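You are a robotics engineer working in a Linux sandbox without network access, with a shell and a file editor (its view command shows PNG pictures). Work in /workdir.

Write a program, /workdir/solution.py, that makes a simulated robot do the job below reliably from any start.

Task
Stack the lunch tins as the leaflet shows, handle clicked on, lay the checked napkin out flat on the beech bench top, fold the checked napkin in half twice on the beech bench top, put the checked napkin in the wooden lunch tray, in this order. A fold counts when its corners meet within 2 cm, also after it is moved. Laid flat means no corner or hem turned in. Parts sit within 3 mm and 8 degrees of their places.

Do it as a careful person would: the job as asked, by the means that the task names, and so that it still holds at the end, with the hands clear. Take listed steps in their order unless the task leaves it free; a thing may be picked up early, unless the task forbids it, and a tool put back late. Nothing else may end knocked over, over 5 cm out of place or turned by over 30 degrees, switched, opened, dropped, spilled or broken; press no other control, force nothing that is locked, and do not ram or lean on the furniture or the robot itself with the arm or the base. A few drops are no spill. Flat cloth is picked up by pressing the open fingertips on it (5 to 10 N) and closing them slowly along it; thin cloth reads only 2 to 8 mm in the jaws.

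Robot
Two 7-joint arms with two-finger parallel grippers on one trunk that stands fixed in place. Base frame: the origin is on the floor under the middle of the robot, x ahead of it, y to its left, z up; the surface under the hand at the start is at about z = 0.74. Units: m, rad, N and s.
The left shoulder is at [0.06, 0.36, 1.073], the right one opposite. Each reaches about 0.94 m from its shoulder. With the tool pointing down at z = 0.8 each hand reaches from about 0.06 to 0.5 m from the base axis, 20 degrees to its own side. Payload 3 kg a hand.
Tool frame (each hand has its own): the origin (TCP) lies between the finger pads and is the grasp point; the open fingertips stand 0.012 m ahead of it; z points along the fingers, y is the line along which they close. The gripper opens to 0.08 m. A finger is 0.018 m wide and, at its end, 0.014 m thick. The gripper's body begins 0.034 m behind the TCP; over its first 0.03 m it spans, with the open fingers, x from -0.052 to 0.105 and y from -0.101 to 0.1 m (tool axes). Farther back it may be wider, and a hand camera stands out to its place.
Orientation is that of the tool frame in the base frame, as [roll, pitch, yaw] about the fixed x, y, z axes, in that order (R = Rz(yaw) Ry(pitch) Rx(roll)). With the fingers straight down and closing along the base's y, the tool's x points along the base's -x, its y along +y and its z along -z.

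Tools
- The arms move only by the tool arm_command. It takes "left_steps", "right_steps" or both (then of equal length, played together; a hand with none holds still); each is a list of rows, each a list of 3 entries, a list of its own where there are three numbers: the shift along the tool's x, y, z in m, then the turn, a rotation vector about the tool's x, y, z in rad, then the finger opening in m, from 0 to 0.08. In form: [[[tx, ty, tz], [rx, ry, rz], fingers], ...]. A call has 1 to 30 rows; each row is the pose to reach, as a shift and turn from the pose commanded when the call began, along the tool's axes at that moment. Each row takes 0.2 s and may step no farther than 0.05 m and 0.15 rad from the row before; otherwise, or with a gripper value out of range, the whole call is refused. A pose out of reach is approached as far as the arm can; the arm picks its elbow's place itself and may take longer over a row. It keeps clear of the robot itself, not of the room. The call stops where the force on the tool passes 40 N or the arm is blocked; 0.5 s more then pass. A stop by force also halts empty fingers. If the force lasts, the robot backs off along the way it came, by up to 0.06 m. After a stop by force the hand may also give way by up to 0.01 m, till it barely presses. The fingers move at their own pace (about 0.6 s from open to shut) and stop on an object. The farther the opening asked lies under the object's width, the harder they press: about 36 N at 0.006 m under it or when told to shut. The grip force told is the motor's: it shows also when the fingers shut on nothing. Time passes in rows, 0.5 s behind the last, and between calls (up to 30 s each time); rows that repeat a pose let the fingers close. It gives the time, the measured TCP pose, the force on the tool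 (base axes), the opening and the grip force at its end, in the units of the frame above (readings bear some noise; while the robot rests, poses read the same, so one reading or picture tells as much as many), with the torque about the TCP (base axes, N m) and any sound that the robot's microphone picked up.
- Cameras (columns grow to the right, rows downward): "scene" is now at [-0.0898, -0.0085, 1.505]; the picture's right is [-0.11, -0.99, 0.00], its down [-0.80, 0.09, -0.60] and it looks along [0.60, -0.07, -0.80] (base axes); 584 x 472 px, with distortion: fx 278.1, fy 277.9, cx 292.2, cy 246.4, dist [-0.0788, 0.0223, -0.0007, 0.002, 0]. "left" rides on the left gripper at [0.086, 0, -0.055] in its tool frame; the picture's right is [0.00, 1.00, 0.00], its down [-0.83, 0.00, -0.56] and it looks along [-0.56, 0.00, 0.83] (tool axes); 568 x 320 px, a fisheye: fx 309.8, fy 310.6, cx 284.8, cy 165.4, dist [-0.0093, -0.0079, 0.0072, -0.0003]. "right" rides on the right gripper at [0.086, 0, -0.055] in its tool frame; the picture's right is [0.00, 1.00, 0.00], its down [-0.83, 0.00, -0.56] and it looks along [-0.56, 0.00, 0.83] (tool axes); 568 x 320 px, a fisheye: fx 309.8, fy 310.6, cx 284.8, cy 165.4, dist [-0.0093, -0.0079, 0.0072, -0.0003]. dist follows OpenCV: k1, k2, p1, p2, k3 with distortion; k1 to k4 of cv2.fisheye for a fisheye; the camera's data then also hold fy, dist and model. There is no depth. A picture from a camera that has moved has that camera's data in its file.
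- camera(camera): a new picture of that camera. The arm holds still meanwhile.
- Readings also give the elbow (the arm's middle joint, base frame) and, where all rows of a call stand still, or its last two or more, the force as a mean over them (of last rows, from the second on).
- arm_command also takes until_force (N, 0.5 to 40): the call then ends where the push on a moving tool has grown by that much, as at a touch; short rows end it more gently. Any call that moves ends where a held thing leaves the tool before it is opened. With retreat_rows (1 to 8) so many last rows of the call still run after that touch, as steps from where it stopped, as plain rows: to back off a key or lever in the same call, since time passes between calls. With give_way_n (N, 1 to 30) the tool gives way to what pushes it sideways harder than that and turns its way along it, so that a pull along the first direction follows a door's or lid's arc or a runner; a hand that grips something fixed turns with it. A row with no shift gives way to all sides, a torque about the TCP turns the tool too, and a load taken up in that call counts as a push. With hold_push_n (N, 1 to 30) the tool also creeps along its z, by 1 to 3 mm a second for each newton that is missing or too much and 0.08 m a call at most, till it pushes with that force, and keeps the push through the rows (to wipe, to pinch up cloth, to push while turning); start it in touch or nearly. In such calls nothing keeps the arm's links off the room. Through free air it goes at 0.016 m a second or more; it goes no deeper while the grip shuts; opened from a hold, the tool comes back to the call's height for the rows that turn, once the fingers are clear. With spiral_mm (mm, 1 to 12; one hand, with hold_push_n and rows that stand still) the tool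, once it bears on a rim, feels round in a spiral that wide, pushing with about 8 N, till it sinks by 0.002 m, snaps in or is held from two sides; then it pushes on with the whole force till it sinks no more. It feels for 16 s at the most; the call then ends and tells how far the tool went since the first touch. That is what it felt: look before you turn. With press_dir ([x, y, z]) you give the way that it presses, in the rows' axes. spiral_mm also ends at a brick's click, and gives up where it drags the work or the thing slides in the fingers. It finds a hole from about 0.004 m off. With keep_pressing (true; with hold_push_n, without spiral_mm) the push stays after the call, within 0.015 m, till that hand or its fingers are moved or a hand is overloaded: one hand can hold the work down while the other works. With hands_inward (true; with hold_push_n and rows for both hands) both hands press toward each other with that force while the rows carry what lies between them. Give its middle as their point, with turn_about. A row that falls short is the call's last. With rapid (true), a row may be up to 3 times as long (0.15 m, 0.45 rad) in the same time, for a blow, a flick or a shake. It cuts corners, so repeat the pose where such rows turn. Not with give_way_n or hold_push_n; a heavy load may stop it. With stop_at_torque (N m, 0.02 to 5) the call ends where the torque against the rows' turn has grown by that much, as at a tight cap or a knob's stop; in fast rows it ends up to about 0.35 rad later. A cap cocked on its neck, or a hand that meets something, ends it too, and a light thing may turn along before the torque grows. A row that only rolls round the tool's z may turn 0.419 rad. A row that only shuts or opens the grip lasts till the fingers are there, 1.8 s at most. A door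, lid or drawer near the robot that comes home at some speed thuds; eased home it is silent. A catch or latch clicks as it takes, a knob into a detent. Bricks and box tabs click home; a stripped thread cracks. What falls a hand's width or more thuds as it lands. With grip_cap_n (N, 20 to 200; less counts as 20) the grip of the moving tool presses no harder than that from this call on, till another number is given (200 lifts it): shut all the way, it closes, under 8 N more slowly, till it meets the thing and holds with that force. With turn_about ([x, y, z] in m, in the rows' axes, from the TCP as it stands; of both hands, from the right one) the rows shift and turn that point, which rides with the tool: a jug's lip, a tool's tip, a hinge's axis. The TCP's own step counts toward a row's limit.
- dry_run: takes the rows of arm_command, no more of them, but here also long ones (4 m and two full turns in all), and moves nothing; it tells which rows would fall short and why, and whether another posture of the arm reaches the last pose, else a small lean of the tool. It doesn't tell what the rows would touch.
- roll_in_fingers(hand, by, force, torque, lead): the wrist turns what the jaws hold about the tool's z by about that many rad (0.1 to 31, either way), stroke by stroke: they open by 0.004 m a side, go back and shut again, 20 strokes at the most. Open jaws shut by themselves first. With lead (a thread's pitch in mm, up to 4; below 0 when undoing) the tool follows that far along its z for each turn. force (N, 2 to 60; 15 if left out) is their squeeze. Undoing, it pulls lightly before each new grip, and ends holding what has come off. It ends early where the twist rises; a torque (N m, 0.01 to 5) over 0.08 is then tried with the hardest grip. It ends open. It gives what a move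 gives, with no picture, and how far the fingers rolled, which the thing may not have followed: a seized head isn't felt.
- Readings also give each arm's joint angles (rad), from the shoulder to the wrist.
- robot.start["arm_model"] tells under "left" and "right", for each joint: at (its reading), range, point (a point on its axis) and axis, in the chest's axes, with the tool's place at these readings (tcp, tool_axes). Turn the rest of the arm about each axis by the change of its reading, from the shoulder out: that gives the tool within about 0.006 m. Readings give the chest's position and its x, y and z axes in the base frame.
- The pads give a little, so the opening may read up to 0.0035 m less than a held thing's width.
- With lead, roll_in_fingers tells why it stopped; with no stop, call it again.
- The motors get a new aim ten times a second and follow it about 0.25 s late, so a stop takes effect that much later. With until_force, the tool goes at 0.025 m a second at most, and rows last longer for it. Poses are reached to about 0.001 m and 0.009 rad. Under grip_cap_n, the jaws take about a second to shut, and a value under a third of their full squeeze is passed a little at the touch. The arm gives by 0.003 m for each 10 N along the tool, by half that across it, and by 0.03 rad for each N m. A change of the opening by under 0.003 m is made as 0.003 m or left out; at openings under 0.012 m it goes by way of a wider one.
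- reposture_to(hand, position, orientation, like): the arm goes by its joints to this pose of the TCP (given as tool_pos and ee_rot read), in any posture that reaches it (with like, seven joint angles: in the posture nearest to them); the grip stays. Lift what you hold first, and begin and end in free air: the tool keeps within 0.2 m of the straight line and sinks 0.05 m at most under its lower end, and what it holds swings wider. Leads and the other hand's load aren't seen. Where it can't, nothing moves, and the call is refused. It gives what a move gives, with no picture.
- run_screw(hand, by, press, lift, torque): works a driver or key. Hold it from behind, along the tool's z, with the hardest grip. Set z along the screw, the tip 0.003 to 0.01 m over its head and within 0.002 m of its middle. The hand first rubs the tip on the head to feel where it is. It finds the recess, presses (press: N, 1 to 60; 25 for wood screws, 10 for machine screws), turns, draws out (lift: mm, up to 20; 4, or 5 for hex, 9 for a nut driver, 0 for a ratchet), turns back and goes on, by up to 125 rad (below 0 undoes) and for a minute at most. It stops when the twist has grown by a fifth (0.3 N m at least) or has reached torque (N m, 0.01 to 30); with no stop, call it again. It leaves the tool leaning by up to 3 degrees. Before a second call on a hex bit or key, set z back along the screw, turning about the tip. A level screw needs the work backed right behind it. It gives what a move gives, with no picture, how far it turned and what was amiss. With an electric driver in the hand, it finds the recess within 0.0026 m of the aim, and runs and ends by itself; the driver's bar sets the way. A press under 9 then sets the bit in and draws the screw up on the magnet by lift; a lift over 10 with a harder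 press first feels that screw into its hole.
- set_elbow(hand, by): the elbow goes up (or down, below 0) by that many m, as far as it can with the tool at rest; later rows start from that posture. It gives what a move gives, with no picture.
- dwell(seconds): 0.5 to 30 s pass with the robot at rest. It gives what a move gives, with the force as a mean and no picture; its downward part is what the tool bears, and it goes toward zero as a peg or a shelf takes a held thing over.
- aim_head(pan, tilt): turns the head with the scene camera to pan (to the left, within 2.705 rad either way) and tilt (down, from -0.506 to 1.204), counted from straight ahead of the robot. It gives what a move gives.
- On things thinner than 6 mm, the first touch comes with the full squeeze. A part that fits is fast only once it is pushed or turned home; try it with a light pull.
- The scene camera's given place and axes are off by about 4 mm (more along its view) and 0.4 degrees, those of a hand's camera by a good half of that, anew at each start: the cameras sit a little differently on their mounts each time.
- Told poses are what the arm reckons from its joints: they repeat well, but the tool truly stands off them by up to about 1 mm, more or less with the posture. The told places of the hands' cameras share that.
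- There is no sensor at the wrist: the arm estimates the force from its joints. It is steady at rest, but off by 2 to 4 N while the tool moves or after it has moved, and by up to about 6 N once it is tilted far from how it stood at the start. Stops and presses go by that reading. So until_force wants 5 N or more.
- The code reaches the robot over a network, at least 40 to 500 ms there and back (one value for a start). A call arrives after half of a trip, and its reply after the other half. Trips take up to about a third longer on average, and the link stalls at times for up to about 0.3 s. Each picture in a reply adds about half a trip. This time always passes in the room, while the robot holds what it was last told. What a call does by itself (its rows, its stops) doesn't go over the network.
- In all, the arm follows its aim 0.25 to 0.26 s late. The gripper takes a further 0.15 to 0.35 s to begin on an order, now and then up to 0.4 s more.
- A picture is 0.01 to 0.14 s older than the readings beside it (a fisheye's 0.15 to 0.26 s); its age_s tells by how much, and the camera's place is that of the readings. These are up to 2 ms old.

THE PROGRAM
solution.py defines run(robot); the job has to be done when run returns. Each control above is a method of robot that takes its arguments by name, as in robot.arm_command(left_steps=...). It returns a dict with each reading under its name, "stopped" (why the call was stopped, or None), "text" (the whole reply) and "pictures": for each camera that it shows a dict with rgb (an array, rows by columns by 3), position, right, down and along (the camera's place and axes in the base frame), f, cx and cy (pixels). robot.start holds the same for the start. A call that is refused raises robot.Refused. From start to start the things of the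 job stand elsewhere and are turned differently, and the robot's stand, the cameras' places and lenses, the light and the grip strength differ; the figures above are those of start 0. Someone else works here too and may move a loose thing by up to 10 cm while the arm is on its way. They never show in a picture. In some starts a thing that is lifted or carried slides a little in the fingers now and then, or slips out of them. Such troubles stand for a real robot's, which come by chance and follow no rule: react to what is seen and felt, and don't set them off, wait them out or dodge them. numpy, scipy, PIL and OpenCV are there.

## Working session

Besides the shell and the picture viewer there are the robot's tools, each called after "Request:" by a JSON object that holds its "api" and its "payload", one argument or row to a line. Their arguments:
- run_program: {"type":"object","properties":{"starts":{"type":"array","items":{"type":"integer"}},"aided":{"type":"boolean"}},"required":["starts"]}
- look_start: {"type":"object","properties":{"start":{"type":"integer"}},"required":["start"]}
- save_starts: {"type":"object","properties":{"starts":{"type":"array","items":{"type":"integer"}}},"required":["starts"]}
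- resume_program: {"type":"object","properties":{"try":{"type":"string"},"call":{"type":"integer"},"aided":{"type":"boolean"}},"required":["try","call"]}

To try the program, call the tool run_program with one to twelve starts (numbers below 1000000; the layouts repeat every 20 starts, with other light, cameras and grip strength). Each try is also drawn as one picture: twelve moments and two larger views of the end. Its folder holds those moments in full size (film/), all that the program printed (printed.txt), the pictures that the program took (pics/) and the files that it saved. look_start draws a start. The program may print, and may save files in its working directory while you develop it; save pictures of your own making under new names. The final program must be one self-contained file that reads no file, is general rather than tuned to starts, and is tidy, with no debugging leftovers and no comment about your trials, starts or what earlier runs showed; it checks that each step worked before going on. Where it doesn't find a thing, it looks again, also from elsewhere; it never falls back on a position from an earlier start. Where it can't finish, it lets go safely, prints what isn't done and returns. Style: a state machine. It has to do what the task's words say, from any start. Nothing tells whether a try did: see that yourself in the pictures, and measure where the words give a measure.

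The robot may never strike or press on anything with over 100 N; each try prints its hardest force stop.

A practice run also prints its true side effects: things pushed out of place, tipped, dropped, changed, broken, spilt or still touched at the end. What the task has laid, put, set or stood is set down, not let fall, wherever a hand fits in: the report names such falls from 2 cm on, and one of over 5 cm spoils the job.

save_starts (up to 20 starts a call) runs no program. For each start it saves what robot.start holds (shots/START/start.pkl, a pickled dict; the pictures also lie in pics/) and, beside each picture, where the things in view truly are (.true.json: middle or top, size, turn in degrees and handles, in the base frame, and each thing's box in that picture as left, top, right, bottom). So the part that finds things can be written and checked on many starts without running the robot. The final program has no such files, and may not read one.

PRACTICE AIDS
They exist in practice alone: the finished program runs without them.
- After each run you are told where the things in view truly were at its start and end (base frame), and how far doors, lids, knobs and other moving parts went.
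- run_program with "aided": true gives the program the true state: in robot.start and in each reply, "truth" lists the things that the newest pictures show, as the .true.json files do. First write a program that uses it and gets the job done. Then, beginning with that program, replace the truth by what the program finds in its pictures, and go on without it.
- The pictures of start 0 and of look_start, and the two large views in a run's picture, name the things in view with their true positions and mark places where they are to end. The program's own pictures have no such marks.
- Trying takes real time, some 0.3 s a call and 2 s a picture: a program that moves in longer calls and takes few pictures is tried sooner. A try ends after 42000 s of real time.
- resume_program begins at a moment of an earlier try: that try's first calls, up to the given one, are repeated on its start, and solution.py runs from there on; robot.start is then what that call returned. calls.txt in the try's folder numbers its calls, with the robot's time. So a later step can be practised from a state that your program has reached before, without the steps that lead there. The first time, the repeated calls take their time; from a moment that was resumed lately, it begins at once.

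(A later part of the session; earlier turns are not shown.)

```bash
cd /workdir/dev; cat p6_clothsee.py; cat dbg.py x_34.py x_58.py x_57.py
```

```text
# ---------------------------------------------------------------- seeing the napkin

NAPKIN = 0.352
CHECKS = 24
CHECK = NAPKIN / CHECKS


@dataclass
class Corner:
    """A point of the napkin's outline; match tells how much the checks there look like one of its own corners."""
    tip: np.ndarray
    inward: np.ndarray
    angle: float
    flaw: float
    match: float = 0.0

    @property
    def grade(self):
        """About 1 for a corner of the napkin that lies flat, below 0.5 for other points."""
        return self.match - 0.8 * abs(self.angle - np.pi / 2) - 40 * max(self.flaw - 0.002, 0)

    def hem(self, side):
        """The direction of the hem that leaves the corner to the left (1) or right (-1) of its middle line."""
        return heading(bearing(self.inward) + side * self.angle / 2)


class Cloth:
    """The napkin as it shows in a plan."""

    def __init__(self, plan):
        self.plan = plan
        redness, yellowness = chroma(cv2.GaussianBlur(plan.rgb, (0, 0), 0.7))
        self.redness = redness
        self.mask = self._segment(redness, yellowness)
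        self.area = self.mask.sum() * plan.cell ** 2
        self.middle = plan.xy[self.mask].mean(0) if self.area else None
        contours, _ = cv2.findContours(self.mask.astype(np.uint8), cv2.RETR_EXTERNAL, cv2.CHAIN_APPROX_NONE)
        self.outline = self._evened(plan.place(contours[0][:, 0, ::-1])) if self.area > 4e-4 else np.zeros((0, 2))
        self.cut = plan.at(plan.grown(~np.pad(plan.seen[1:-1, 1:-1], 1), 0.004), self.outline) > 0
        self.corners = self._corners()

    def _segment(self, redness, yellowness):
        plan = self.plan
        tint = redness - 1.2 * yellowness
        wood = np.percentile(tint[plan.seen], 35) if plan.seen.any() else 0
        red = plan.opened(plan.seen & (tint > wood + 0.55) & (redness > 0.4), 0.0018)
        labels, count = ndimage.label(red)
        sizes = np.bincount(labels.ravel()) * plan.cell ** 2
        squares = red & (sizes < 4 * CHECK ** 2)[labels]
        core = largest_patch(plan.closed(squares, 0.016), squares / sizes[labels])
        if len(np.unique(labels[core & squares])) < 6:
            return np.zeros_like(core)
        core = largest_patch(plan.closed(red & plan.grown(core, 0.03), 0.014), core)
        near = plan.grown(core, 1.7 * CHECK)
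        around = plan.seen & plan.grown(near, 0.03) & ~near
        on_red_wood = around.any() and np.median(redness[around]) > np.percentile(redness[core], 10) + 0.2
        paleness = np.minimum(redness, 0.3) * (0.4 if on_red_wood else 1) - 1.2 * yellowness
        white = np.percentile(paleness[core], 25)
        floor = np.percentile(paleness[around], 50) if around.any() else wood
        glare = (plan.rgb[..., 1] > 243) & (redness < 0.06) & ~plan.grown(core, 1.1 * CHECK)
        if on_red_wood:
            blue = plan.rgb[..., 2]
            glare = ~red & (blue < 0.7 * np.median(blue[around]) + 0.3 * np.percentile(blue[core], 80))
        cloth = plan.seen & near & ~glare & (paleness > white - np.clip(0.42 * (white - floor), 0.06, 0.16))
        cloth = plan.opened(ndimage.binary_fill_holes(cloth | core), 0.003)
        return ndimage.binary_fill_holes(largest_patch(plan.closed(cloth, 0.008), core))

    @staticmethod
    def _evened(outline):
        """The outline with a point every 2 mm."""
        ring = np.vstack([outline, outline[:1]])
        run = np.r_[0, np.cumsum(np.linalg.norm(np.diff(ring, axis=0), axis=1))]
        return np.stack([np.interp(np.arange(0, run[-1], 0.002), run, ring[:, k]) for k in (0, 1)], -1)

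    def _corners(self, arm=20):
        """Places where two fairly straight stretches of the outline meet in a point."""
        ring = self.outline
        if len(ring) < 4 * arm:
            return []
        chord = (np.roll(ring, arm, 0) + np.roll(ring, -arm, 0)) / 2
        sharpness = np.linalg.norm(chord - ring, axis=1) * (self.plan.at(self.mask, (chord + ring) / 2) > 0.5)
        peaks = (sharpness == ndimage.maximum_filter1d(sharpness, arm + 1, mode="wrap")) & (sharpness > 0.014)
        found = []
        for i in np.flatnonzero(peaks):
            if self.cut[(i + np.arange(-arm // 2, arm // 2 + 1)) % len(ring)].any():
                continue
            sides = [ring[(i + way * np.arange(5, arm + 5)) % len(ring)] for way in (-1, 1)]
            lines = [fit_line(side) for side in sides]
            ways = [way * np.sign(way @ (middle - ring[i])) for middle, way in lines]
            tip = crossing(*lines)
            flaw = max(np.abs((side - tip) @ across(way)).max() for side, way in zip(sides, ways))
            if dist(tip, ring[i]) > 0.018:
                tip, flaw = ring[i], flaw + 0.01
            inward = unit(ways[0] + ways[1])
            found.append(Corner(tip, inward, np.arccos(np.clip(ways[0] @ ways[1], -1, 1)), flaw,
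                                self._corner_match(tip, inward)))
        return found

    def _likeness(self, points, u, v):
        """Best correlation, over small shifts, of the picture with the checks at check coordinates u and v."""
        shifts = np.array([[x, y] for x in (-1, 0, 1) for y in (-1, 0, 1)]) * 0.003
        seen = np.minimum(self.plan.at(self.redness, points + shifts[:, None]), 0.8)
        stripes = np.array([((u + i) % 2 < 1) * 1.0 + ((v + j) % 2 < 1) for i in (0, 1) for j in (0, 1)])
        seen, checks = [(m - m.mean(1)[:, None]) / (m.std(1)[:, None] + 1e-6) for m in (seen, stripes ** 2)]
        return (checks @ seen.T / len(u)).max(1)

    def _corner_match(self, tip, inward):
        u, v = np.mgrid[0.25:3:0.5, 0.25:3:0.5].reshape(2, -1)
        ways = [heading(bearing(inward) - np.pi / 4 + twist) for twist in (-0.1, 0, 0.1)]
        return max(self._likeness(tip + CHECK * (np.outer(u, w) + np.outer(v, across(w))), u, v).max() for w in ways)

    def sides(self, corner):
        """A corner's hems, first the one across which the cloth lies flatter."""
        u, v = np.mgrid[0.25:3.5:0.5, 0.25:2:0.5].reshape(2, -1)
        strips = {side: np.outer(u, corner.hem(-side)) + side * np.outer(v, across(corner.hem(-side))) for side in (-1, 1)}
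        return sorted(strips, key=lambda side: -self._likeness(corner.tip + CHECK * strips[side], u, v).max())

    def edge_at(self, spot, inward, leeway=0.025):
        """The spot moved along a line onto the outline, or None where the outline does not show there."""
        depth, aside = (self.outline - spot) @ inward, (self.outline - spot) @ across(inward)
        here = (abs(depth) < leeway) & (abs(aside) < 0.012) & ~self.cut
        return spot + inward * np.percentile(depth[here], 20) if here.sum() > 5 else None

    def phase(self, spot, way, breadth=1.75):
        """How far, as an angle, a spot lies along a way behind the beginning of a red stripe; breadth is in checks."""
        t, s = np.mgrid[-1.875:2:0.25, -breadth:breadth:8j].reshape(2, -1)
        seen = self.plan.at(self.redness, spot + CHECK * (np.outer(t, way) + np.outer(s, across(way))))
        return np.angle(1j * seen @ np.exp(-1j * np.pi * t))

    def halfway(self, a, b):
        """The point between two points of the outline that has as many checks before it as behind it."""
        points = np.linspace(a + unit(b - a) * 2 * CHECK, b - unit(b - a) * 2 * CHECK, 81)
        count = np.unwrap([self.phase(point, unit(b - a)) for point in points])
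        if abs((count[-1] - count[0]) / np.pi + 4 - CHECKS) > 1.6:
            return (a + b) / 2
        return points[np.argmin(abs(count - (count[0] + count[-1]) / 2))]

    def bend(self, a, b):
        """How far the outline strays from the straight line between two of its points."""
        i, j = sorted(int(np.argmin(np.linalg.norm(self.outline - p, axis=1))) for p in (a, b))
        stretches = self.outline[i:j + 1], np.vstack([self.outline[j:], self.outline[:i + 1]])
        return np.abs((min(stretches, key=len) - a) @ across(unit(b - a))).max()

    def hems(self):
        """Pairs of the napkin's own corners that have one hem between them, the neatest first."""
        found = []
        for a, b in combinations([k for k in self.corners if k.grade > 0.35], 2):
            way = unit(b.tip - a.tip)
            same_side = (a.inward @ across(way)) * (b.inward @ across(way)) > 0.2
            if same_side and min(a.inward @ way, -b.inward @ way) > 0.35 and 0.3 < dist(a.tip, b.tip) < 0.37:
                fault = abs(dist(a.tip, b.tip) - NAPKIN) + 0.5 * self.bend(a.tip, b.tip)
                found.append((fault - 0.03 * min(a.grade, b.grade), a, b))
        return [(a, b) for _, a, b in sorted(found, key=lambda entry: entry[0])]

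    def quad(self):
        """The corners of the four-sided figure that fits the outline, in order round it, or None."""
        if len(self.outline) < 80 or self.cut.mean() > 0.1:
            return None
        box = cv2.boxPoints(cv2.minAreaRect(self.outline.astype(np.float32))).astype(float)
        lines = []
        for a, b in zip(box, np.roll(box, -1, 0)):
            along = (self.outline - a) @ unit(b - a) / dist(a, b)
            side = self.outline[(abs(along - 0.5) < 0.4) & (abs((self.outline - a) @ across(unit(b - a))) < 0.035)]
            if len(side) < 15:
                return None
            lines.append(fit_line(side))
        return np.array([crossing(lines[k - 1], lines[k]) for k in range(4)])

    def flatness(self, quad, counts=(CHECKS, CHECKS)):
        """How well the worst part of a figure shows so many checks, and how far the outline strays from that figure."""
        blocks = []
        for i, j in np.mgrid[:counts[0]:4, :counts[1]:4].reshape(2, -1).T:
            u, v = np.mgrid[i + 0.25:i + 4:0.5, j + 0.25:j + 4:0.5].reshape(2, -1)
            s, t = u / counts[0], v / counts[1]
            blocks.append(self._likeness(np.stack([(1 - s) * (1 - t), s * (1 - t), s * t, (1 - s) * t], -1) @ quad, u, v))
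        rim = np.vstack([np.linspace(a, b, 60) for a, b in zip(quad, np.roll(quad, -1, 0))])
        return np.min(blocks, 0).max(), np.linalg.norm(rim[:, None] - self.outline, axis=-1).min(1).max()


# ---- development only
import os, pickle
START=int(os.getcwd().split('start')[-1].split('_')[0]) if 'start' in os.getcwd().split('/')[-1] else 0
def log(*a):
    with open('log.txt','a') as f: print(*[np.round(x,4).tolist() if isinstance(x,(np.ndarray,float)) else x for x in a],file=f)
LIMIT=[1e9]
class Quit(Exception): pass
class Spy:
    def __init__(s,robot):
        s.r=robot; s.start=robot.start; s.Refused=robot.Refused; s.last=robot.start; s.n=0; s.truth={t['name']:t for t in robot.start.get('truth',[])}; s.calls=0; s.cloth=0
    def __getattr__(s,name):
        def call(**k):
            if s.last.get('t',0)>LIMIT[0]: print('time limit'); raise Quit()
            r=getattr(s.r,name)(**k); s.calls+=1
            if 'hold_push_n' in k and s.cloth: log('   [%d t=%.0f] press'%(s.calls,r['t']),[(h[0],round(r[h+'_gripper_width']*1000,1),round(r[h+'_tool_pos'][2]*1000-740,1),round(r[h+'_wrist_force'][2])) for h in HANDS if h+'_steps' in k])
            if 't' in r: s.last=r
            if r.get('stopped'): log('   [%d t=%.1f] %s'%(s.calls,s.last['t'],r['stopped'][:90]))
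            if name=='camera':
                import inspect
                fn=[f.function for f in inspect.stack()[1:6] if not f.function.startswith(('look','<','view','glance'))][0]
                for t in r.get('truth',[]): s.truth[t['name']]=t
                d=dict(r); d['readings']={a:b for a,b in s.last.items() if a not in('pictures','truth')}
                pickle.dump(d,open('%03d_%s.pkl'%(s.calls,fn),'wb'))
                t=next((t for t in r.get('truth',[]) if 'napkin' in t['name']),None)
                if t and s.cloth:
                    c=np.array(t['own_corners']); 
                    line='%s open %.2f top %.3f'%(fn,t['lies_open'],t['top_z'])+' '+str(np.int32(c*1000-[0,0,741]).tolist()).replace(' ','')
                    d=sorted(dist(a,b) for a,b in combinations(c,2))
                    if t['lies_open']<0.56: line+=' S%d'%(d[-1]*1000) if d[-1]<0.12 else ' P%d,%d'%(d[0]*1000,d[1]*1000)
                    if line!=getattr(s,'line',0): log('   [%d t=%.1f] '%(s.calls,s.last['t'])+line)
                    s.line=line
            return r
        return call
class TNapkin(Napkin):
    def hoist(s,lay):
        super().hoist(lay)
        if lay.length<0.2: s.hung()
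    def hung(s): s.arms.look('scene')
Napkin0=Napkin; Napkin=TNapkin
class TJob(Job):
    def park_tray(s):
        s.robot.cloth=1; return super().park_tray()
def run(robot):
    LIMIT[0]=540
    try: TJob(Spy(robot)).run()
    except Quit: pass
class XNapkin(TNapkin):
    def hoist(s,lay):
        Napkin0.hoist(s,lay); s.hung()
    def lift_off(s,hands):
        ok=super().lift_off(hands)
        if len(hands)==2: log('  lifted',[round(s.arms.width(h)*1000,1) for h in hands])
        if len(hands)==2 and s.span()<0.2: s.spy()
        return ok
    def spy(s): s.arms.look(s.hem)
    def raise_hump(s,grips,hem_hand,to_spine):
        arms=s.arms; s.hem=hem_hand
        grips=s.hover(grips)
        arms.follow({hand:[grip.shifted(z=0.011),grip] for hand,grip in grips.items()},ease=3)
        full=START%2==0; log('  variant','full' if full else 'hybrid')
        steps=np.linspace(0,HUMP_DRAG,7)[1:] if full else np.linspace(0,0.048,5)[1:]
        rows={}
        for hand,grip in grips.items():
            if hand==hem_hand: rows[hand]=[grip]*9+[grip.shifted(*to_spine*d).but(opening=RIDGE_OPENING if k<1 else 0.0 if full else 0.025) for k,d in enumerate(steps)]
            else: rows[hand]=[grip]*5+[grip.but(opening=0.0)]*4+[grip.shifted(*to_spine*d).but(opening=0.0) for d in steps]
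        arms.play(rows,hold_push_n=8,grip_cap_n=25)
        s.spy()
        if not full:
            z=arms.measured(hem_hand).point[2]
            raised={hand:arms.pose[hand].at_height(z+(0.004 if hand==hem_hand else 0.01)) for hand in HANDS}
            astride={**raised,hem_hand:raised[hem_hand].but(opening=0.05)}
            arms.follow({hand:[raised[hand]]*2+[astride[hand]]*2+[astride[hand].shifted(*to_spine*0.027)] for hand in HANDS},speed=0.05)
            s.spy()
            arms.play({hem_hand:[arms.pose[hem_hand].but(opening=0.0)]})
        log('  jaws',[round(arms.width(h)*1000,1) for h in HANDS],hem_hand)
Napkin=XNapkin
class XJob(TJob):
    def stack_tins(s):
        log('mount',s.arms.mount['left']*1000,s.arms.mount['right']*1000)
        c=s.robot.truth['green lunch carrier']; b=upright(c['centre'][:2],.752,np.radians(c['yaw']))
        s.room.posts=np.vstack([s.room.posts]+[vec(e[:2],.008,.914) for e in b.place(RODS)]+[vec(b.point[:2],.048,.917)])
        s.napkin=Napkin(s.arms,s.room)
        return 'park_tray'
    def fetch_tray(s): raise Quit()
    def recover(s,state):
        if state in ('fold_twice',): raise Quit()
        super().recover(state)
def run(robot):
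    LIMIT[0]=235
    try: XJob(Spy(robot)).run()
    except Quit: pass
class XNapkin(TNapkin):
    def lift_off(s,hands):
        ok=super().lift_off(hands)
        if len(hands)==2: log('  lifted',[round(s.arms.width(h)*1000,1) for h in hands])
        if len(hands)==2 and s.span()<0.2: s.spy()
        return ok
    def spy(s): s.arms.look('left')
Napkin=XNapkin
class XJob(TJob):
    def park_tray(s):
        if not s.robot.cloth: LIMIT[0]=s.arms.reading['t']+CLOTH_TIME
        return super().park_tray()
CLOTH_TIME=420
def run(robot):
    LIMIT[0]=480
    try: XJob(Spy(robot)).run()
    except Quit: pass
```

```bash
cd /workdir
cd dev; cat t_flat.py; python3 t_flat.py 054 057 058 2>&1 | head -120; cat x_49.py
```

```text
from tl import *
rows=[]
for run in sys.argv[1:]:
  for f in sorted(glob.glob(f'../runs/{run}_start*/*_flatten.pkl')):
        v,r=loadc(f); t=truth(r,'napkin')
        if not t or t['lies_open']<0.88: continue
        c=np.array(t['own_corners'])[:,:2]
        e=max(int(1000*(NAPKIN-dist(c[k],c[(k+1)%4]))) for k in range(4))
        C=Cloth(Plan(v,t['centre'],0.31,0.742,0.00145)); q=C.quad()
        if q is None: continue
        ma,la=C.flatness(q); sd=np.linalg.norm(q-np.roll(q,1,0),axis=1)-NAPKIN
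        rows.append((e,'%s/%s o%.2f z%d|s%d a%.2f m%.2f g%d'%(f[9:11],f.split('start')[1][:7],t['lies_open'],t['top_z']*1000-741,sd.min()*1000,C.area/NAPKIN**2,ma,la*1000)))
for r in sorted(rows): print(*r)
2 58/144/069 o0.99 z7|s-1 a1.01 m0.95 g8
3 58/141/069 o1.00 z7|s0 a1.01 m0.96 g6
7 57/145/111 o0.98 z10|s-6 a0.99 m0.97 g5
8 54/128/067 o0.98 z11|s-5 a1.00 m0.91 g7
9 54/116/066 o0.97 z11|s-9 a0.98 m0.81 g8
9 54/118/049 o0.99 z15|s-2 a1.00 m0.96 g13
9 54/133/144 o0.98 z13|s-4 a1.00 m0.75 g8
9 54/135/049 o0.99 z13|s-3 a1.00 m0.97 g9
10 54/110/050 o0.99 z14|s-3 a1.00 m0.95 g12
10 54/9/066_f o0.99 z13|s-6 a0.99 m0.94 g10
10 58/145/070 o0.98 z12|s-2 a1.00 m0.81 g11
11 54/123/066 o0.98 z11|s-10 a0.99 m0.76 g11
11 57/143/116 o0.98 z13|s-6 a0.99 m0.85 g6
11 57/154/140 o0.98 z11|s-6 a0.99 m0.80 g9
11 58/148/069 o0.97 z15|s-11 a0.98 m0.35 g16
11 58/148/106 o0.97 z13|s-9 a0.98 m0.49 g14
12 54/125/049 o0.98 z14|s-4 a0.99 m0.83 g10
12 57/157/131 o0.98 z12|s-5 a0.99 m0.93 g8
12 57/158/115 o0.98 z12|s-6 a0.98 m0.89 g7
13 57/140/111 o0.99 z14|s-4 a1.00 m0.79 g8
14 54/2/050_f o0.97 z13|s-9 a0.98 m0.68 g7
14 57/143/190 o0.98 z18|s-3 a0.99 m0.87 g7
15 54/117/090 o0.98 z12|s-3 a1.00 m0.92 g9
15 57/148/183 o0.99 z13|s-5 a0.99 m0.94 g12
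15 58/146/110 o0.99 z12|s-6 a1.00 m0.90 g10
16 54/116/049 o0.95 z16|s-23 a0.96 m0.36 g12
16 57/150/112 o0.97 z15|s-11 a0.98 m0.80 g12
17 57/141/196 o0.98 z22|s-3 a0.99 m0.36 g13
17 57/144/180 o0.98 z17|s-3 a1.00 m0.93 g7
17 58/150/051 o0.96 z12|s-9 a0.97 m0.91 g10
18 58/145/051 o0.98 z12|s-3 a0.99 m0.84 g19
19 57/148/111 o0.98 z14|s-10 a0.98 m0.96 g7
19 57/154/277 o0.96 z19|s-11 a0.98 m0.23 g9
20 54/9/049_f o0.97 z16|s-6 a0.99 m0.85 g15
20 57/146/143 o0.94 z14|s-13 a0.95 m0.23 g9
20 58/147/118 o0.97 z16|s-11 a0.97 m0.39 g12
20 58/149/087 o0.96 z16|s-16 a0.97 m0.89 g11
21 54/126/049 o0.96 z20|s-13 a0.98 m0.78 g8
21 58/148/051 o0.97 z13|s-7 a0.97 m0.80 g16
22 57/146/160 o0.97 z15|s-8 a0.99 m0.60 g10
22 58/148/088 o0.97 z17|s-8 a0.98 m0.58 g18
22 58/159/051 o0.97 z15|s-4 a0.99 m0.80 g17
23 57/146/236 o0.97 z18|s-4 a0.99 m0.53 g12
23 58/152/100 o0.95 z21|s-17 a0.96 m0.14 g16
25 58/143/051 o0.96 z20|s-20 a0.97 m0.63 g10
30 57/141/162 o0.98 z21|s-12 a1.00 m0.15 g9
32 57/148/166 o0.93 z20|s-24 a0.94 m-0.05 g10
34 57/150/222 o0.99 z15|s0 a1.01 m0.84 g22
38 57/150/240 o0.97 z21|s-15 a0.97 m-0.01 g20
40 58/159/069 o0.93 z19|s-41 a0.94 m0.16 g11
41 57/144/162 o0.92 z26|s-29 a0.94 m-0.13 g13
42 58/149/070 o0.96 z26|s-21 a0.97 m0.22 g9
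45 57/143/172 o0.97 z13|s-4 a0.99 m0.75 g31
45 58/147/081 o0.96 z17|s-15 a0.98 m0.27 g11
49 54/123/049 o0.96 z17|s-16 a0.97 m0.18 g13
55 57/141/179 o0.93 z24|s-31 a0.95 m0.14 g14
59 57/141/144 o0.94 z22|s-16 a0.96 m0.06 g14
60 58/146/074 o0.93 z32|s-29 a0.95 m0.14 g15
61 58/146/091 o0.93 z31|s-26 a0.95 m0.13 g18
63 58/146/051 o0.93 z32|s-31 a0.94 m0.12 g9
64 57/141/128 o0.97 z23|s-17 a0.98 m0.00 g15
66 57/150/187 o0.96 z14|s-16 a0.97 m0.07 g31
69 58/149/051 o0.91 z24|s-41 a0.93 m0.13 g11
69 58/154/119 o0.95 z30|s-36 a0.97 m0.08 g8
69 58/159/087 o0.90 z11|s-35 a0.92 m0.14 g15
71 58/154/100 o0.95 z23|s-22 a0.97 m0.08 g19
76 58/141/051 o0.93 z24|s-40 a0.94 m0.11 g12
76 58/154/083 o0.95 z25|s-22 a0.97 m0.08 g22
78 58/154/067 o0.95 z25|s-21 a0.98 m0.07 g21
82 58/154/051 o0.95 z24|s-28 a0.97 m0.07 g15
93 58/159/105 o0.90 z27|s-39 a0.91 m0.07 g24
96 58/147/100 o0.92 z17|s-32 a0.93 m-0.12 g53
98 54/128/050 o0.91 z27|s-28 a0.93 m-0.08 g27
102 58/144/051 o0.94 z27|s-23 a0.96 m0.06 g39
class TNapkin(Napkin):
    def plan_strip(s): pass
    def plan_drape(s): pass
    def hoist(s,lay):
        super().hoist(lay)
        s.hung()
    def hung(s): s.arms.look('scene')
    def folded(s,a,b):
        look=s.look
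        def keep(*x,**k): s.cloth=look(*x,**k); return s.cloth
        s.look=keep
        try: super().folded(a,b)
        finally: del s.look
    def zip(self,cloth):
        arms=self.arms
        spine, hem = sorted((self.quad[:2], self.quad[:1:-1]), key=lambda edge: -edge.mean(0) @ self.to_fold)
        to_spine = across(unit(spine[1] - spine[0])); to_spine *= np.sign(to_spine @ self.to_fold)
        middle = crossing((cloth.halfway(*(0.8 * spine + 0.2 * hem)), to_spine), fit_line(hem))
        grips=pair(middle+to_spine*(0.018+CLOSE_SPAN/2),nearest_angle(bearing(to_spine),np.pi/2),CLOSE_SPAN,BENCH_Z+FINGERTIP,RIDGE_OPENING,CLOSE_PITCH)
        grips = self.on_border(cloth, grips)
        H,S = sorted(HANDS, key=lambda hand: grips[hand].point[:2] @ to_spine)
        m=grips[H].point[:2]-to_spine*0.018
        view=arms.pose[H]
        def see():
            c=self.glance(H,m,0.09,0.0008)
            es=[c.edge_at(m+across(to_spine)*a,to_spine) for a in (-.03,0,.03)]
            ph=[c.phase(m+to_spine*0.045+across(to_spine)*a,to_spine,0.9)/np.pi*CHECK*1000 for a in (-.03,0,.03)]
            log('outline',[None if e is None else round((e-m)@to_spine*1000,1) for e in es],'phase',np.round(ph,1))
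            return m+to_spine*np.mean([(e-m)@to_spine for e in es if e is not None])
        see()
        arms.go(S,arms.pose[S].shifted(*to_spine*0.09))
        def stance(at,depth,opening,up=0):
            p=Pose(np.zeros(3),grips[H].yaw,opening).pitched(HP)
            return p.but(point=vec(at+to_spine*(depth+0.009),BENCH_Z+up+0.009*HP)-FINGERTIP*p.axes[:,2])
        self.press(self.hover({H:stance(m,D1,G1)}))
        p=arms.pose[H]
        arms.go(H,p.shifted(z=0.008),p.shifted(*to_spine*PUSH,0.008),speed=0.06); arms.look(H)
        p=arms.pose[H]
        arms.play({H:[p.but(opening=G1)]*3})
        arms.go(H,p.but(opening=G1).shifted(z=0.04),view); b=see()
        self.press(self.hover({H:stance(b,LAP,G2)}))
        arms.go(H,arms.pose[H].shifted(z=0.009)); arms.look(H)
        s=grips[S].but(point=vec(arms.pose[H].point[:2]+to_spine*CLOSE_SPAN,0.76))
        self.press(self.hover({S:s}),force=10)
        self.lift_off(HANDS); arms.look(H); arms.look(S)
def run(robot):
    r=Spy(robot); r.cloth=1; arms=Arms(r); room=ROOM
    k=TNapkin(arms,room); tray=Tray(arms,room); room.tray=tray.parking
    k.to_fold=across(heading(np.radians(150))); k.last_seen=vec(.565,-.12)
    k.folded(NAPKIN,HALF); lay=Lay(vec(0.55,-0.06),np.pi/2,1,CLOSE_SPAN,0.153,CLOSE_PITCH,0.1)
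    k.zip(k.cloth)
    with suppress(Trouble):
        k.lay(lay); k.part_hands(); k.folded(HALF,HALF)
```

```bash
cd /workdir/dev; cat p3_room.py p8_tray.py; cat lg.sh f2.sh mk.sh tl.py t_mock.py
```

```text
# ---------------------------------------------------------------- the room

TRAY_HALF = 0.125
TRAY_FLOOR = 0.745
TRAY_TOP = 0.77
BOARD_HALF = 0.16
BOARD_Z = 0.752
HAND_BALLS = np.array([[0, y, -0.069, 0.035] for y in (-0.07, -0.035, 0, 0.035, 0.07)] + [
    [0, 0, -0.005, 0.02], [0, 0.03, -0.02, 0.015], [0, -0.03, -0.02, 0.015], [-0.033, 0, -0.056, 0.022],
    [0.05, 0, -0.065, 0.025], [0.086, 0, -0.06, 0.026], [0, 0, -0.16, 0.06]])


@dataclass(frozen=True)
class Square:
    centre: np.ndarray
    yaw: float
    half: float

    def gap(self, points):
        """Distances of points from the square, below 0 inside it."""
        way = heading(self.yaw)
        beyond = np.abs((points - self.centre) @ np.array([way, across(way)]).T) - self.half
        return np.linalg.norm(np.maximum(beyond, 0), axis=-1) + np.minimum(beyond.max(-1), 0)

    def rim(self):
        return rectangle(self.centre, self.yaw, 2 * self.half, 2 * self.half)


def rectangle(centre, angle, length, width):
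    """Points along the sides of a rectangle whose length lies at an angle."""
    a, b = heading(angle) * length / 2, across(heading(angle)) * width / 2
    corners = centre + np.array([a + b, a - b, -a - b, b - a, a + b])
    return np.vstack([np.linspace(p, q, 6, endpoint=False) for p, q in zip(corners, corners[1:])])


@dataclass
class Room:
    """The bench's near and right edges and what stands on it; posts are rows of x, y, radius and top."""
    near: float
    right: float
    board: Square
    tray: Square
    posts: np.ndarray

    def floor_gap(self, points, tray=True):
        """The least distance of points on the bench from its edges and from the things on it."""
        gaps = [points[:, 0] - self.near, points[:, 1] - self.right, self.board.gap(points),
                np.linalg.norm(points[:, None] - self.posts[:, :2], axis=-1) - self.posts[:, 2]]
        return min(gap.min() for gap in gaps + [self.tray.gap(points)] * tray)

    def level(self, xy):
        """The height of the surface at a place."""
        return BOARD_Z if self.board.gap(xy) < 0.03 else TRAY_FLOOR if self.tray.gap(xy) < 0 else BENCH_Z

    def clearance(self, pose):
        """How far a hand stays from the things that stand up from the bench."""
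        balls = pose.point + HAND_BALLS[:, :3] @ pose.axes.T
        beside = np.linalg.norm(balls[:, None, :2] - self.posts[:, :2], axis=-1) - self.posts[:, 2]
        posts = np.maximum(beside, balls[:, 2:] - self.posts[:, 3]).min(1, initial=1)
        walls = np.maximum(abs(self.tray.gap(balls[:, :2])), balls[:, 2] - TRAY_TOP + 0.008)
        return (np.minimum(posts, walls) - HAND_BALLS[:, 3]).min()

    def wrist_gap(self, hand, pose):
        """How far the wrist, which stands off the hand toward the shoulder, stays from those things."""
        fingers, arm = pose.axes[:, 2], SHOULDER[hand] - pose.flange
        wrist = pose.flange + 0.088 * unit(arm - fingers * (arm @ fingers))
        beside = np.linalg.norm(wrist[:2] - self.posts[:, :2], axis=-1) - self.posts[:, 2]
        return np.hypot(np.maximum(beside, 0), np.maximum(wrist[2] - self.posts[:, 3], 0)).min(initial=1) - 0.075

    def ease(self, poses):
        """The least margin that hands have to the limits of their arms and wrists, to things and to each other."""
        margins = [arm_gap(poses)] if len(poses) == 2 else []
        for hand, pose in poses.items():
            twist = SIDE[hand] * (pose.yaw - bearing(pose.point - SHOULDER[hand]))
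            margins += [pose.reach(hand), 0.1 * min(1.9 - twist, twist + 3.45), self.clearance(pose), self.wrist_gap(hand, pose)]
        return min(margins)


def find_square(plan, redness, half):
    """The square of that size which is redder along the inside of its sides than outside them, or None."""
    steps = np.arange(-round(1.5 * half / plan.cell), round(1.5 * half / plan.cell) + 1) * plan.cell
    grid = np.stack(np.meshgrid(steps, steps, indexing="ij"), -1)
    found = []
    for yaw in np.radians(np.arange(-45, 45, 2.5)):
        score = 0
        for way in (heading(yaw + k * np.pi / 2) for k in range(4)):
            inside = (half - grid @ way) / 0.01
            kernel = inside * np.exp(-inside ** 2) * (abs(grid @ across(way)) < half - 0.01)
            score += np.clip(cv2.filter2D(np.float32(redness), -1, 2 * kernel / abs(kernel).sum()), -0.15, 0.15) / 4
        found.append((score.max(), Square(plan.xy.reshape(-1, 2)[score.argmax()], yaw, half)))
    score, square = max(found, key=lambda entry: entry[0])
    return square if score > 0.045 else None


def find_room(view):
    """The room as the head's camera shows it, or None."""
    plan = Plan(view, (0.62, -0.08), 0.78, BENCH_Z + 0.008, 0.004)
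    x, y = np.moveaxis(plan.xy, -1, 0)
    redness, yellowness = chroma(cv2.GaussianBlur(plan.rgb, (0, 0), 0.8))
    middle = plan.seen & (np.hypot(x - 0.7, y + 0.15) < 0.25)
    red, yellow = np.median(redness[middle]), np.median(yellowness[middle])
    wood = plan.seen & (yellowness > 0.62 * yellow) & (redness > 0.4 * red - 0.05)
    patch = largest_patch(plan.opened(wood, 0.012), middle)
    near = np.median(np.where(patch, x, np.inf).min(0)[patch.any(0)]) + 0.016
    right = np.median(np.where(patch, y, np.inf).min(1)[patch.any(1)][:150])
    shade = np.where(wood | (redness > red), np.clip(redness - red, -0.1, 0.25), 0)
    tray = find_square(plan, shade, TRAY_HALF)
    board = tray and find_square(plan, shade * (tray.gap(plan.xy) > 0.04), BOARD_HALF)
    if not board or not near + 0.1 < board.centre[0] < near + 0.35 or tray.centre[1] < right + 0.08:
        return None
    others = plan.seen & ~wood & (x > near + 0.02) & (x < near + 0.7) & (y > right + 0.02) & (y < right + 1.19)
    others = plan.opened(others & (board.gap(plan.xy) > 0.03) & (tray.gap(plan.xy) > 0.02), 0.013)
    labels, count = ndimage.label(plan.closed(others, 0.02))
    posts = [np.zeros((0, 4))]
    for thing in (labels == k + 1 for k in range(count)):
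        napkin_or_arm = redness[thing].mean() > red or x[thing].min() < near + 0.04
        if not napkin_or_arm:
            depth = np.cumsum(thing, 0) * plan.cell
            height = np.minimum(0.02 + 1.4 * depth, 0.27 if thing.sum() * plan.cell ** 2 > 0.03 else 0.035)
            cells = np.dstack([x, y, np.full(x.shape, 0.018), BENCH_Z + height])
            posts.append(cells[::6, ::6][(thing & (depth < 0.2))[::6, ::6]])
    return Room(near, right, board, tray, np.vstack(posts))


# ---------------------------------------------------------------- moving the tray

ASIDE = {hand: Pose(vec(0.45, 0.5 * SIDE[hand], 1.15), -0.5 * SIDE[hand]) for hand in HANDS}


def step_aside(arms):
    """Both hands up and out of the head's view."""
    arms.follow({hand: [arms.pose[hand].at_height(max(arms.pose[hand].point[2], 1.0)), ASIDE[hand]] for hand in HANDS}, leeway=1)


class Tray:
    """Slides the tray over the bench with the right hand on its far wall."""

    def __init__(self, arms, room):
        self.arms, self.room = arms, room
        self.home = None
        self.parking = Square(vec(room.near + 0.185, room.right + 0.14), 0.0, TRAY_HALF)

    def locate(self):
        room = self.room
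        for distance in (0.4, 0.48, 0.4):
            view = viewpoint(vec(room.tray.centre + (0.015, 0), BENCH_Z), distance, 0.0, 0.13).within_reach("right")
            self.arms.travel({"right": view}, room, leeway=0.2)
            tray = find_tray(self.arms.look("right"), room.tray.centre, 0.13)
            if tray:
                room.tray = tray
                return
            step_aside(self.arms)
            room.tray = (find_room(self.arms.look("scene")) or room).tray
        raise Trouble("the tray is not to be seen")

    @staticmethod
    def grip(tray, opening, up=0.0):
        return Pose(vec(tray.centre + heading(tray.yaw) * 0.1225, TRAY_TOP + 0.002 + up), tray.yaw + np.pi / 2, opening)

    def take(self):
        arms = self.arms
        for _ in range(3):
            self.locate()
            tray = self.room.tray
            arms.travel({"right": self.grip(tray, 0.03, 0.08)}, self.room)
            arms.go("right", self.grip(tray, 0.03, 0.018))
            if not arms.play(arms.rows({"right": [self.grip(tray, 0.03)]}, 0.05), until_force=9):
                arms.play({"right": [self.grip(tray, 0.0)]}, grip_cap_n=40)
                if 0.0025 < arms.width("right") < 0.012:
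                    self.home = self.home or tray
                    return
            self.let_go()
        raise Trouble("the tray was not caught")

    def let_go(self):
        pose = self.arms.measured("right").but(opening=0.02)
        self.arms.go("right", pose, pose, pose, pose.shifted(z=0.08), leeway=1)

    def slide(self, goal):
        """Along the bench's near side, round the things farther back."""
        self.take()
        start = self.room.tray
        nearer, farther = sorted((start, goal), key=lambda tray: tray.centre[0])
        corner = replace(farther, centre=vec(nearer.centre[0], farther.centre[1]))
        try:
            self.arms.go("right", self.grip(corner, 0.0), self.grip(goal, 0.0), speed=0.15)
            if self.arms.width("right") < 0.0025:
                raise Trouble("the tray slipped")
            self.room.tray = goal
        finally:
            self.let_go()

    def stands_at(self, place):
        tray = self.room.tray
        return dist(tray.centre, place.centre) < 0.025 and abs(nearest_angle(tray.yaw - place.yaw, 0, np.pi / 2)) < 0.15
#!/bin/bash
r=$1; shift
for s in "$@"; do echo "== $s"; cat /workdir/runs/${r}_start$s/log.txt | grep -v -E "${SKIP:-refine|strips|apex ease}" | sed -e 's/^ *//' -e 's/ t=\([0-9]*\)\.[0-9]\]/ \1]/' -e "s/[()']//g" -e 's/, /,/g' -e 's/ top 0\./ ^/' | cut -c1-${W:-150}; done
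#!/bin/bash
# f2.sh RUN starts: compact log from fold_once on
r=$1; shift
for s in "$@"; do W=170 ./lg.sh $r $s | awk '/^==/{print} /## fold_once/{f=1} f' | grep -v -E "^(plan|tray|border|## (park|fetch))|locate|on_border|close_look" | sed -e 's/ open 0\.[0-9]*//' -e 's/\^[0-9]* //' ; done
#!/bin/bash
cd /workdir/dev
(for n in 0,1,2,3,4,5,6,7,8,9 10,11,12,13,14,15,16,17,18,19; do python3 t_mock.py $n v > /tmp/m_${n%%,*}.txt 2>&1 & done; wait)
cat /tmp/m_0.txt /tmp/m_10.txt | grep -E "plan|berth|ok|^[0-9]|Error" | awk '/berth/{printf "B%s%s %s %s | ",$2,$3,$4,$5} /plan/{p=sprintf("%s%s a%.0f s%d",$2,$3,$4,$5); printf "%s ",$6} /^[0-9]|Error/{print p, $0}'
import sys,pickle,glob,os
src=''.join(open('/workdir/dev/'+f).read() for f in sorted(os.listdir('/workdir/dev')) if f.startswith('p') and f[1].isdigit())
def log(*a): print(np.round(a[-1],2),end=' ')
exec(compile(src,'parts','exec'))
def load(f):
    r=pickle.load(open(f,'rb')); cam,pic=next(iter(r['pictures'].items())); v=View(pic)
    if cam!='scene' and 'readings' in r:
        q=r['readings']; v.hide_fingers(np.array(q[cam+'_tool_pos']),Rotation.from_euler('xyz',q[cam+'_ee_rot']).as_matrix(),q[cam+'_gripper_width'])
    return v,r
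_M={}
def loadc(f):
    v,r=load(f); h=next(iter(r['pictures'])); q=r['readings']
    if h=='scene': return v,r
    class P: point=np.array(q[h+'_tool_pos']); axes=Rotation.from_euler('xyz',q[h+'_ee_rot']).as_matrix()
    k=(os.path.dirname(f),h)
    if k not in _M:
        for g in sorted(glob.glob(k[0]+'/*.pkl'))[::-1]+[None]:
            if g is None: _M[k]=np.zeros(3); break
            w,s=load(g); u=s['readings']
            if h in s['pictures'] and u[h+'_gripper_width']>.0785:
                class Q: point=np.array(u[h+'_tool_pos']); axes=Rotation.from_euler('xyz',u[h+'_ee_rot']).as_matrix()
                _M[k]=w.mount_error(Q); break
    v.place+=P.axes@_M[k]; return v,r
def truth(r,key):
    return next((t for t in r.get('truth',[]) if key in t['name']),None)
def canvas(P,sc=1):
    im=P.rgb[::-1,::-1,::-1].astype(np.uint8).copy(); im[~P.seen[::-1,::-1]]//=3
    im=cv2.resize(im,None,fx=sc,fy=sc); n=P.rgb.shape[0]
    return im,lambda xy:np.int32(np.round((n-1-(np.asarray(xy)[...,:2]-P.origin)[...,::-1]/P.cell+0.5)*sc-0.5))
def sheet(ims,cols,out='/workdir/dev/a.png'):
    H=max(i.shape[0] for i in ims); W=max(i.shape[1] for i in ims)
    ims=[cv2.copyMakeBorder(i,0,H-i.shape[0],0,W-i.shape[1],0) for i in ims]
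    while len(ims)%cols: ims.append(ims[0]*0)
    cv2.imwrite(out,np.vstack([np.hstack(ims[i:i+cols]) for i in range(0,len(ims),cols)]))
def draw_cloth(f,half=0.25,cell=0.0015,sc=1):
    v,r=load(f); t=truth(r,'napkin'); c=t['centre'] if t else v.place+v.axes[2]*(0.74-v.place[2])/v.axes[2][2]
    P=Plan(v,c,half,0.742,cell); C=Cloth(P); im,px=canvas(P,sc)
    if len(C.outline): cv2.polylines(im,[px(C.outline)],True,(255,0,0))
    for p,q in C.hems(): cv2.line(im,px(p.tip+p.inward*.02),px(q.tip+q.inward*.02),(0,255,255),2)
    for k in C.corners:
        cv2.line(im,px(k.tip),px(k.tip+k.inward*0.03),(0,160,0),2); cv2.putText(im,'%d/%.0f'%(k.match*100,k.grade*100),px(k.tip-k.inward*0.015)-[20,0],0,.4,(0,0,0))
    fl=C.flatness()
    t=truth(r,'napkin')
    if t:
        for q in t['own_corners']: cv2.circle(im,px(q),3,(255,0,255),-1 if q[2]<0.746 else 1)
    cv2.putText(im,f.split('start')[-1][:-4]+' %.2f f%.2f g%.0f T%.2f'%(C.area/NAPKIN**2,fl[0],fl[1]*1000,t['lies_open'] if t else 0),(3,12),0,.45,(0,255,0))
    return im
def crop(f,key='napkin',half=90,size=334):
    v,r=load(f); t=truth(r,key); cx,cy=np.int32(v.project(t['centre'])) if t else (292,200)
    im=cv2.copyMakeBorder(v.rgb[...,::-1],half,half,half,half,0)[cy:cy+2*half,cx:cx+2*half]
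    im=cv2.resize(im,(size,size),interpolation=cv2.INTER_CUBIC); cv2.putText(im,f.split('start')[-1][:-4],(3,12),0,.45,(0,255,0)); return im
def overlay(v,items,box=None,sc=3):
    im=cv2.resize(v.rgb[...,::-1],None,fx=sc,fy=sc,interpolation=cv2.INTER_CUBIC); allp=[]
    for shape,fr in items:
        pts,ways=fr.place(shape[:,:3]),shape[:,3:6]@fr.axes.T
        sides=np.cross(ways,pts-v.place); sides/=np.linalg.norm(sides,axis=1,keepdims=True); st=(sides@fr.axes[:,2:])**2; sides*=np.sqrt(shape[:,6:7]**2*(1-st)+shape[:,7:]**2*st)/2
        for e in (pts+sides,pts-sides):
            for p in (v.project(e)+0.5)*sc-0.5: cv2.circle(im,np.int32(p*16),16,(0,255,0),-1,cv2.LINE_AA,4); allp.append(p)
    lo=np.int32(np.clip(np.min(allp,0)-15,0,None)); hi=np.int32(np.max(allp,0)+15)
    return np.ascontiguousarray(im[lo[1]:hi[1],lo[0]:hi[0]][::-1,::-1])
def true_frame(r,key,z=None):
    t=truth(r,key); return upright(t['centre'][:2],t['foot_top_z'][1] if z is None else z,np.radians(t['yaw']))
def diff(a,b):
    return np.round((a.point-b.point)*1000,1).tolist(),np.round(np.degrees(Rotation.from_matrix(a.axes@b.axes.T).as_rotvec()),1).tolist()
STAND=(0.02,0.02,0.003,1e-5,1e-5,0.2); HELD=(0.005,0.005,0.005,0.05,0.05,0.05)
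from tl import *
import tl,time
def log(*a): print(*[np.round(x,3).tolist() if isinstance(x,(np.ndarray,float)) else x for x in a]) if VERB else 0
tl.log=log; VERB=len(sys.argv)>2
class Robot:
    class Refused(Exception): pass
    def __init__(s,start): s.start=start; s.r=dict(start); s.t=0
    def arm_command(s,left_steps=None,right_steps=None,**k):
        for h,st in (('left',left_steps),('right',right_steps)):
            if not st: continue
            assert len(st)<=30
            p=np.array([[0,0,0]]+[q[0] for q in st]); R=Rotation.from_rotvec([[0,0,0]]+[q[1] for q in st])
            assert np.linalg.norm(np.diff(p,axis=0),axis=1).max()<=0.0501,(h,np.linalg.norm(np.diff(p,axis=0),axis=1).max())
            assert (R[:-1].inv()*R[1:]).magnitude().max()<=0.1501; assert all(0<=q[2]<=0.08 for q in st)
            A=Rotation.from_euler('xyz',s.r[h+'_ee_rot']); s.r[h+'_tool_pos']=s.r[h+'_tool_pos']+A.apply(p[-1]); s.r[h+'_ee_rot']=(A*R[-1]).as_euler('xyz'); s.r[h+'_gripper_width']=max(st[-1][2],getattr(s,'w',0.002))
            n=len(st)
        assert not(left_steps and right_steps) or len(left_steps)==len(right_steps)
        s.t+=n*.2+.6; s.r.update(left_wrist_force=[0,0,0],right_wrist_force=[0,0,0],stopped=None,text='',t=s.t); return dict(s.r)
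class FV:
    clear=None
    def __init__(s,st): s.st=st
    def sample(s,p,image=0):
        if image is None: return np.ones(p.shape[:2])
        c,a,L,W=s.st; u=(p[...,:2]-c)@heading(a)+L/2; v=(p[...,:2]-c)@across(heading(a))+W/2
        k=(u//CHECK%2+v//CHECK%2).astype(int); col=np.array([[235,232,228],[220,165,160],[170,30,35]])[k]
        return np.where(((u>0)&(u<L)&(v>0)&(v<W))[...,None],col,[215,175,115])
class N(Napkin):
    def spy(s,h): pass
    def glance(s,hand,at,half,cell=0.0012): return Cloth(Plan(FV(s.st),at,half,0.742,cell))
    def draw_out(s,t):
        super().draw_out(t); s.st=(s.trail_start+s.trail_way*0.34,bearing(s.trail_way)+np.pi/4,.352,.352)
    def lay(s,lay,hands=HANDS):
        super().lay(lay,hands); L=lay.length
        s.st=(lay.middle,lay.angle,.352,.352) if L>.3 else (lay.middle+lay.way*.05,lay.angle+np.pi/4,.33,.33) if L>.2 else (lay.middle,lay.angle,.352,.176) if lay.span>.2 else (lay.middle,lay.angle,.176,.176)
for n in map(int,sys.argv[1].split(',')):
    st=pickle.load(open('../shots/%d/start.pkl'%n,'rb')); rb=Robot(st); arms=Arms(rb); t0=time.time()
    room=find_room(View(st['pictures']['scene'])); T={t['name']:t for t in __import__('json').load(open(glob.glob('../shots/%d/pics/*scene*.true.json'%n)[0]))['things']}
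    c=T['green lunch carrier']; b=upright(c['centre'][:2],.752,np.radians(c['yaw']))
    room.posts=np.vstack([room.posts]+[vec(e[:2],.008,.914) for e in b.place(RODS)]+[vec(b.point[:2],.048,.917)])
    step_aside(arms); k=N(arms,room); room.tray=Tray(arms,room).parking; k.st=(k.site,.3,.15,.2)
    try:
        cl=k.flatten(); a=rb.t; k.lay_again(cl); cl=k.look(); cl=k.fold_once(cl); rb.w=.003; k.fold_twice(cl); room.tray=k.berth; k.put_in_tray(); k.let_go()
        print(n,'ok',round(a),round(rb.t),'cpu',round(time.time()-t0))
    except Trouble as e: import traceback; print(n,e,[f.name for f in traceback.extract_tb(e.__traceback__)])
```

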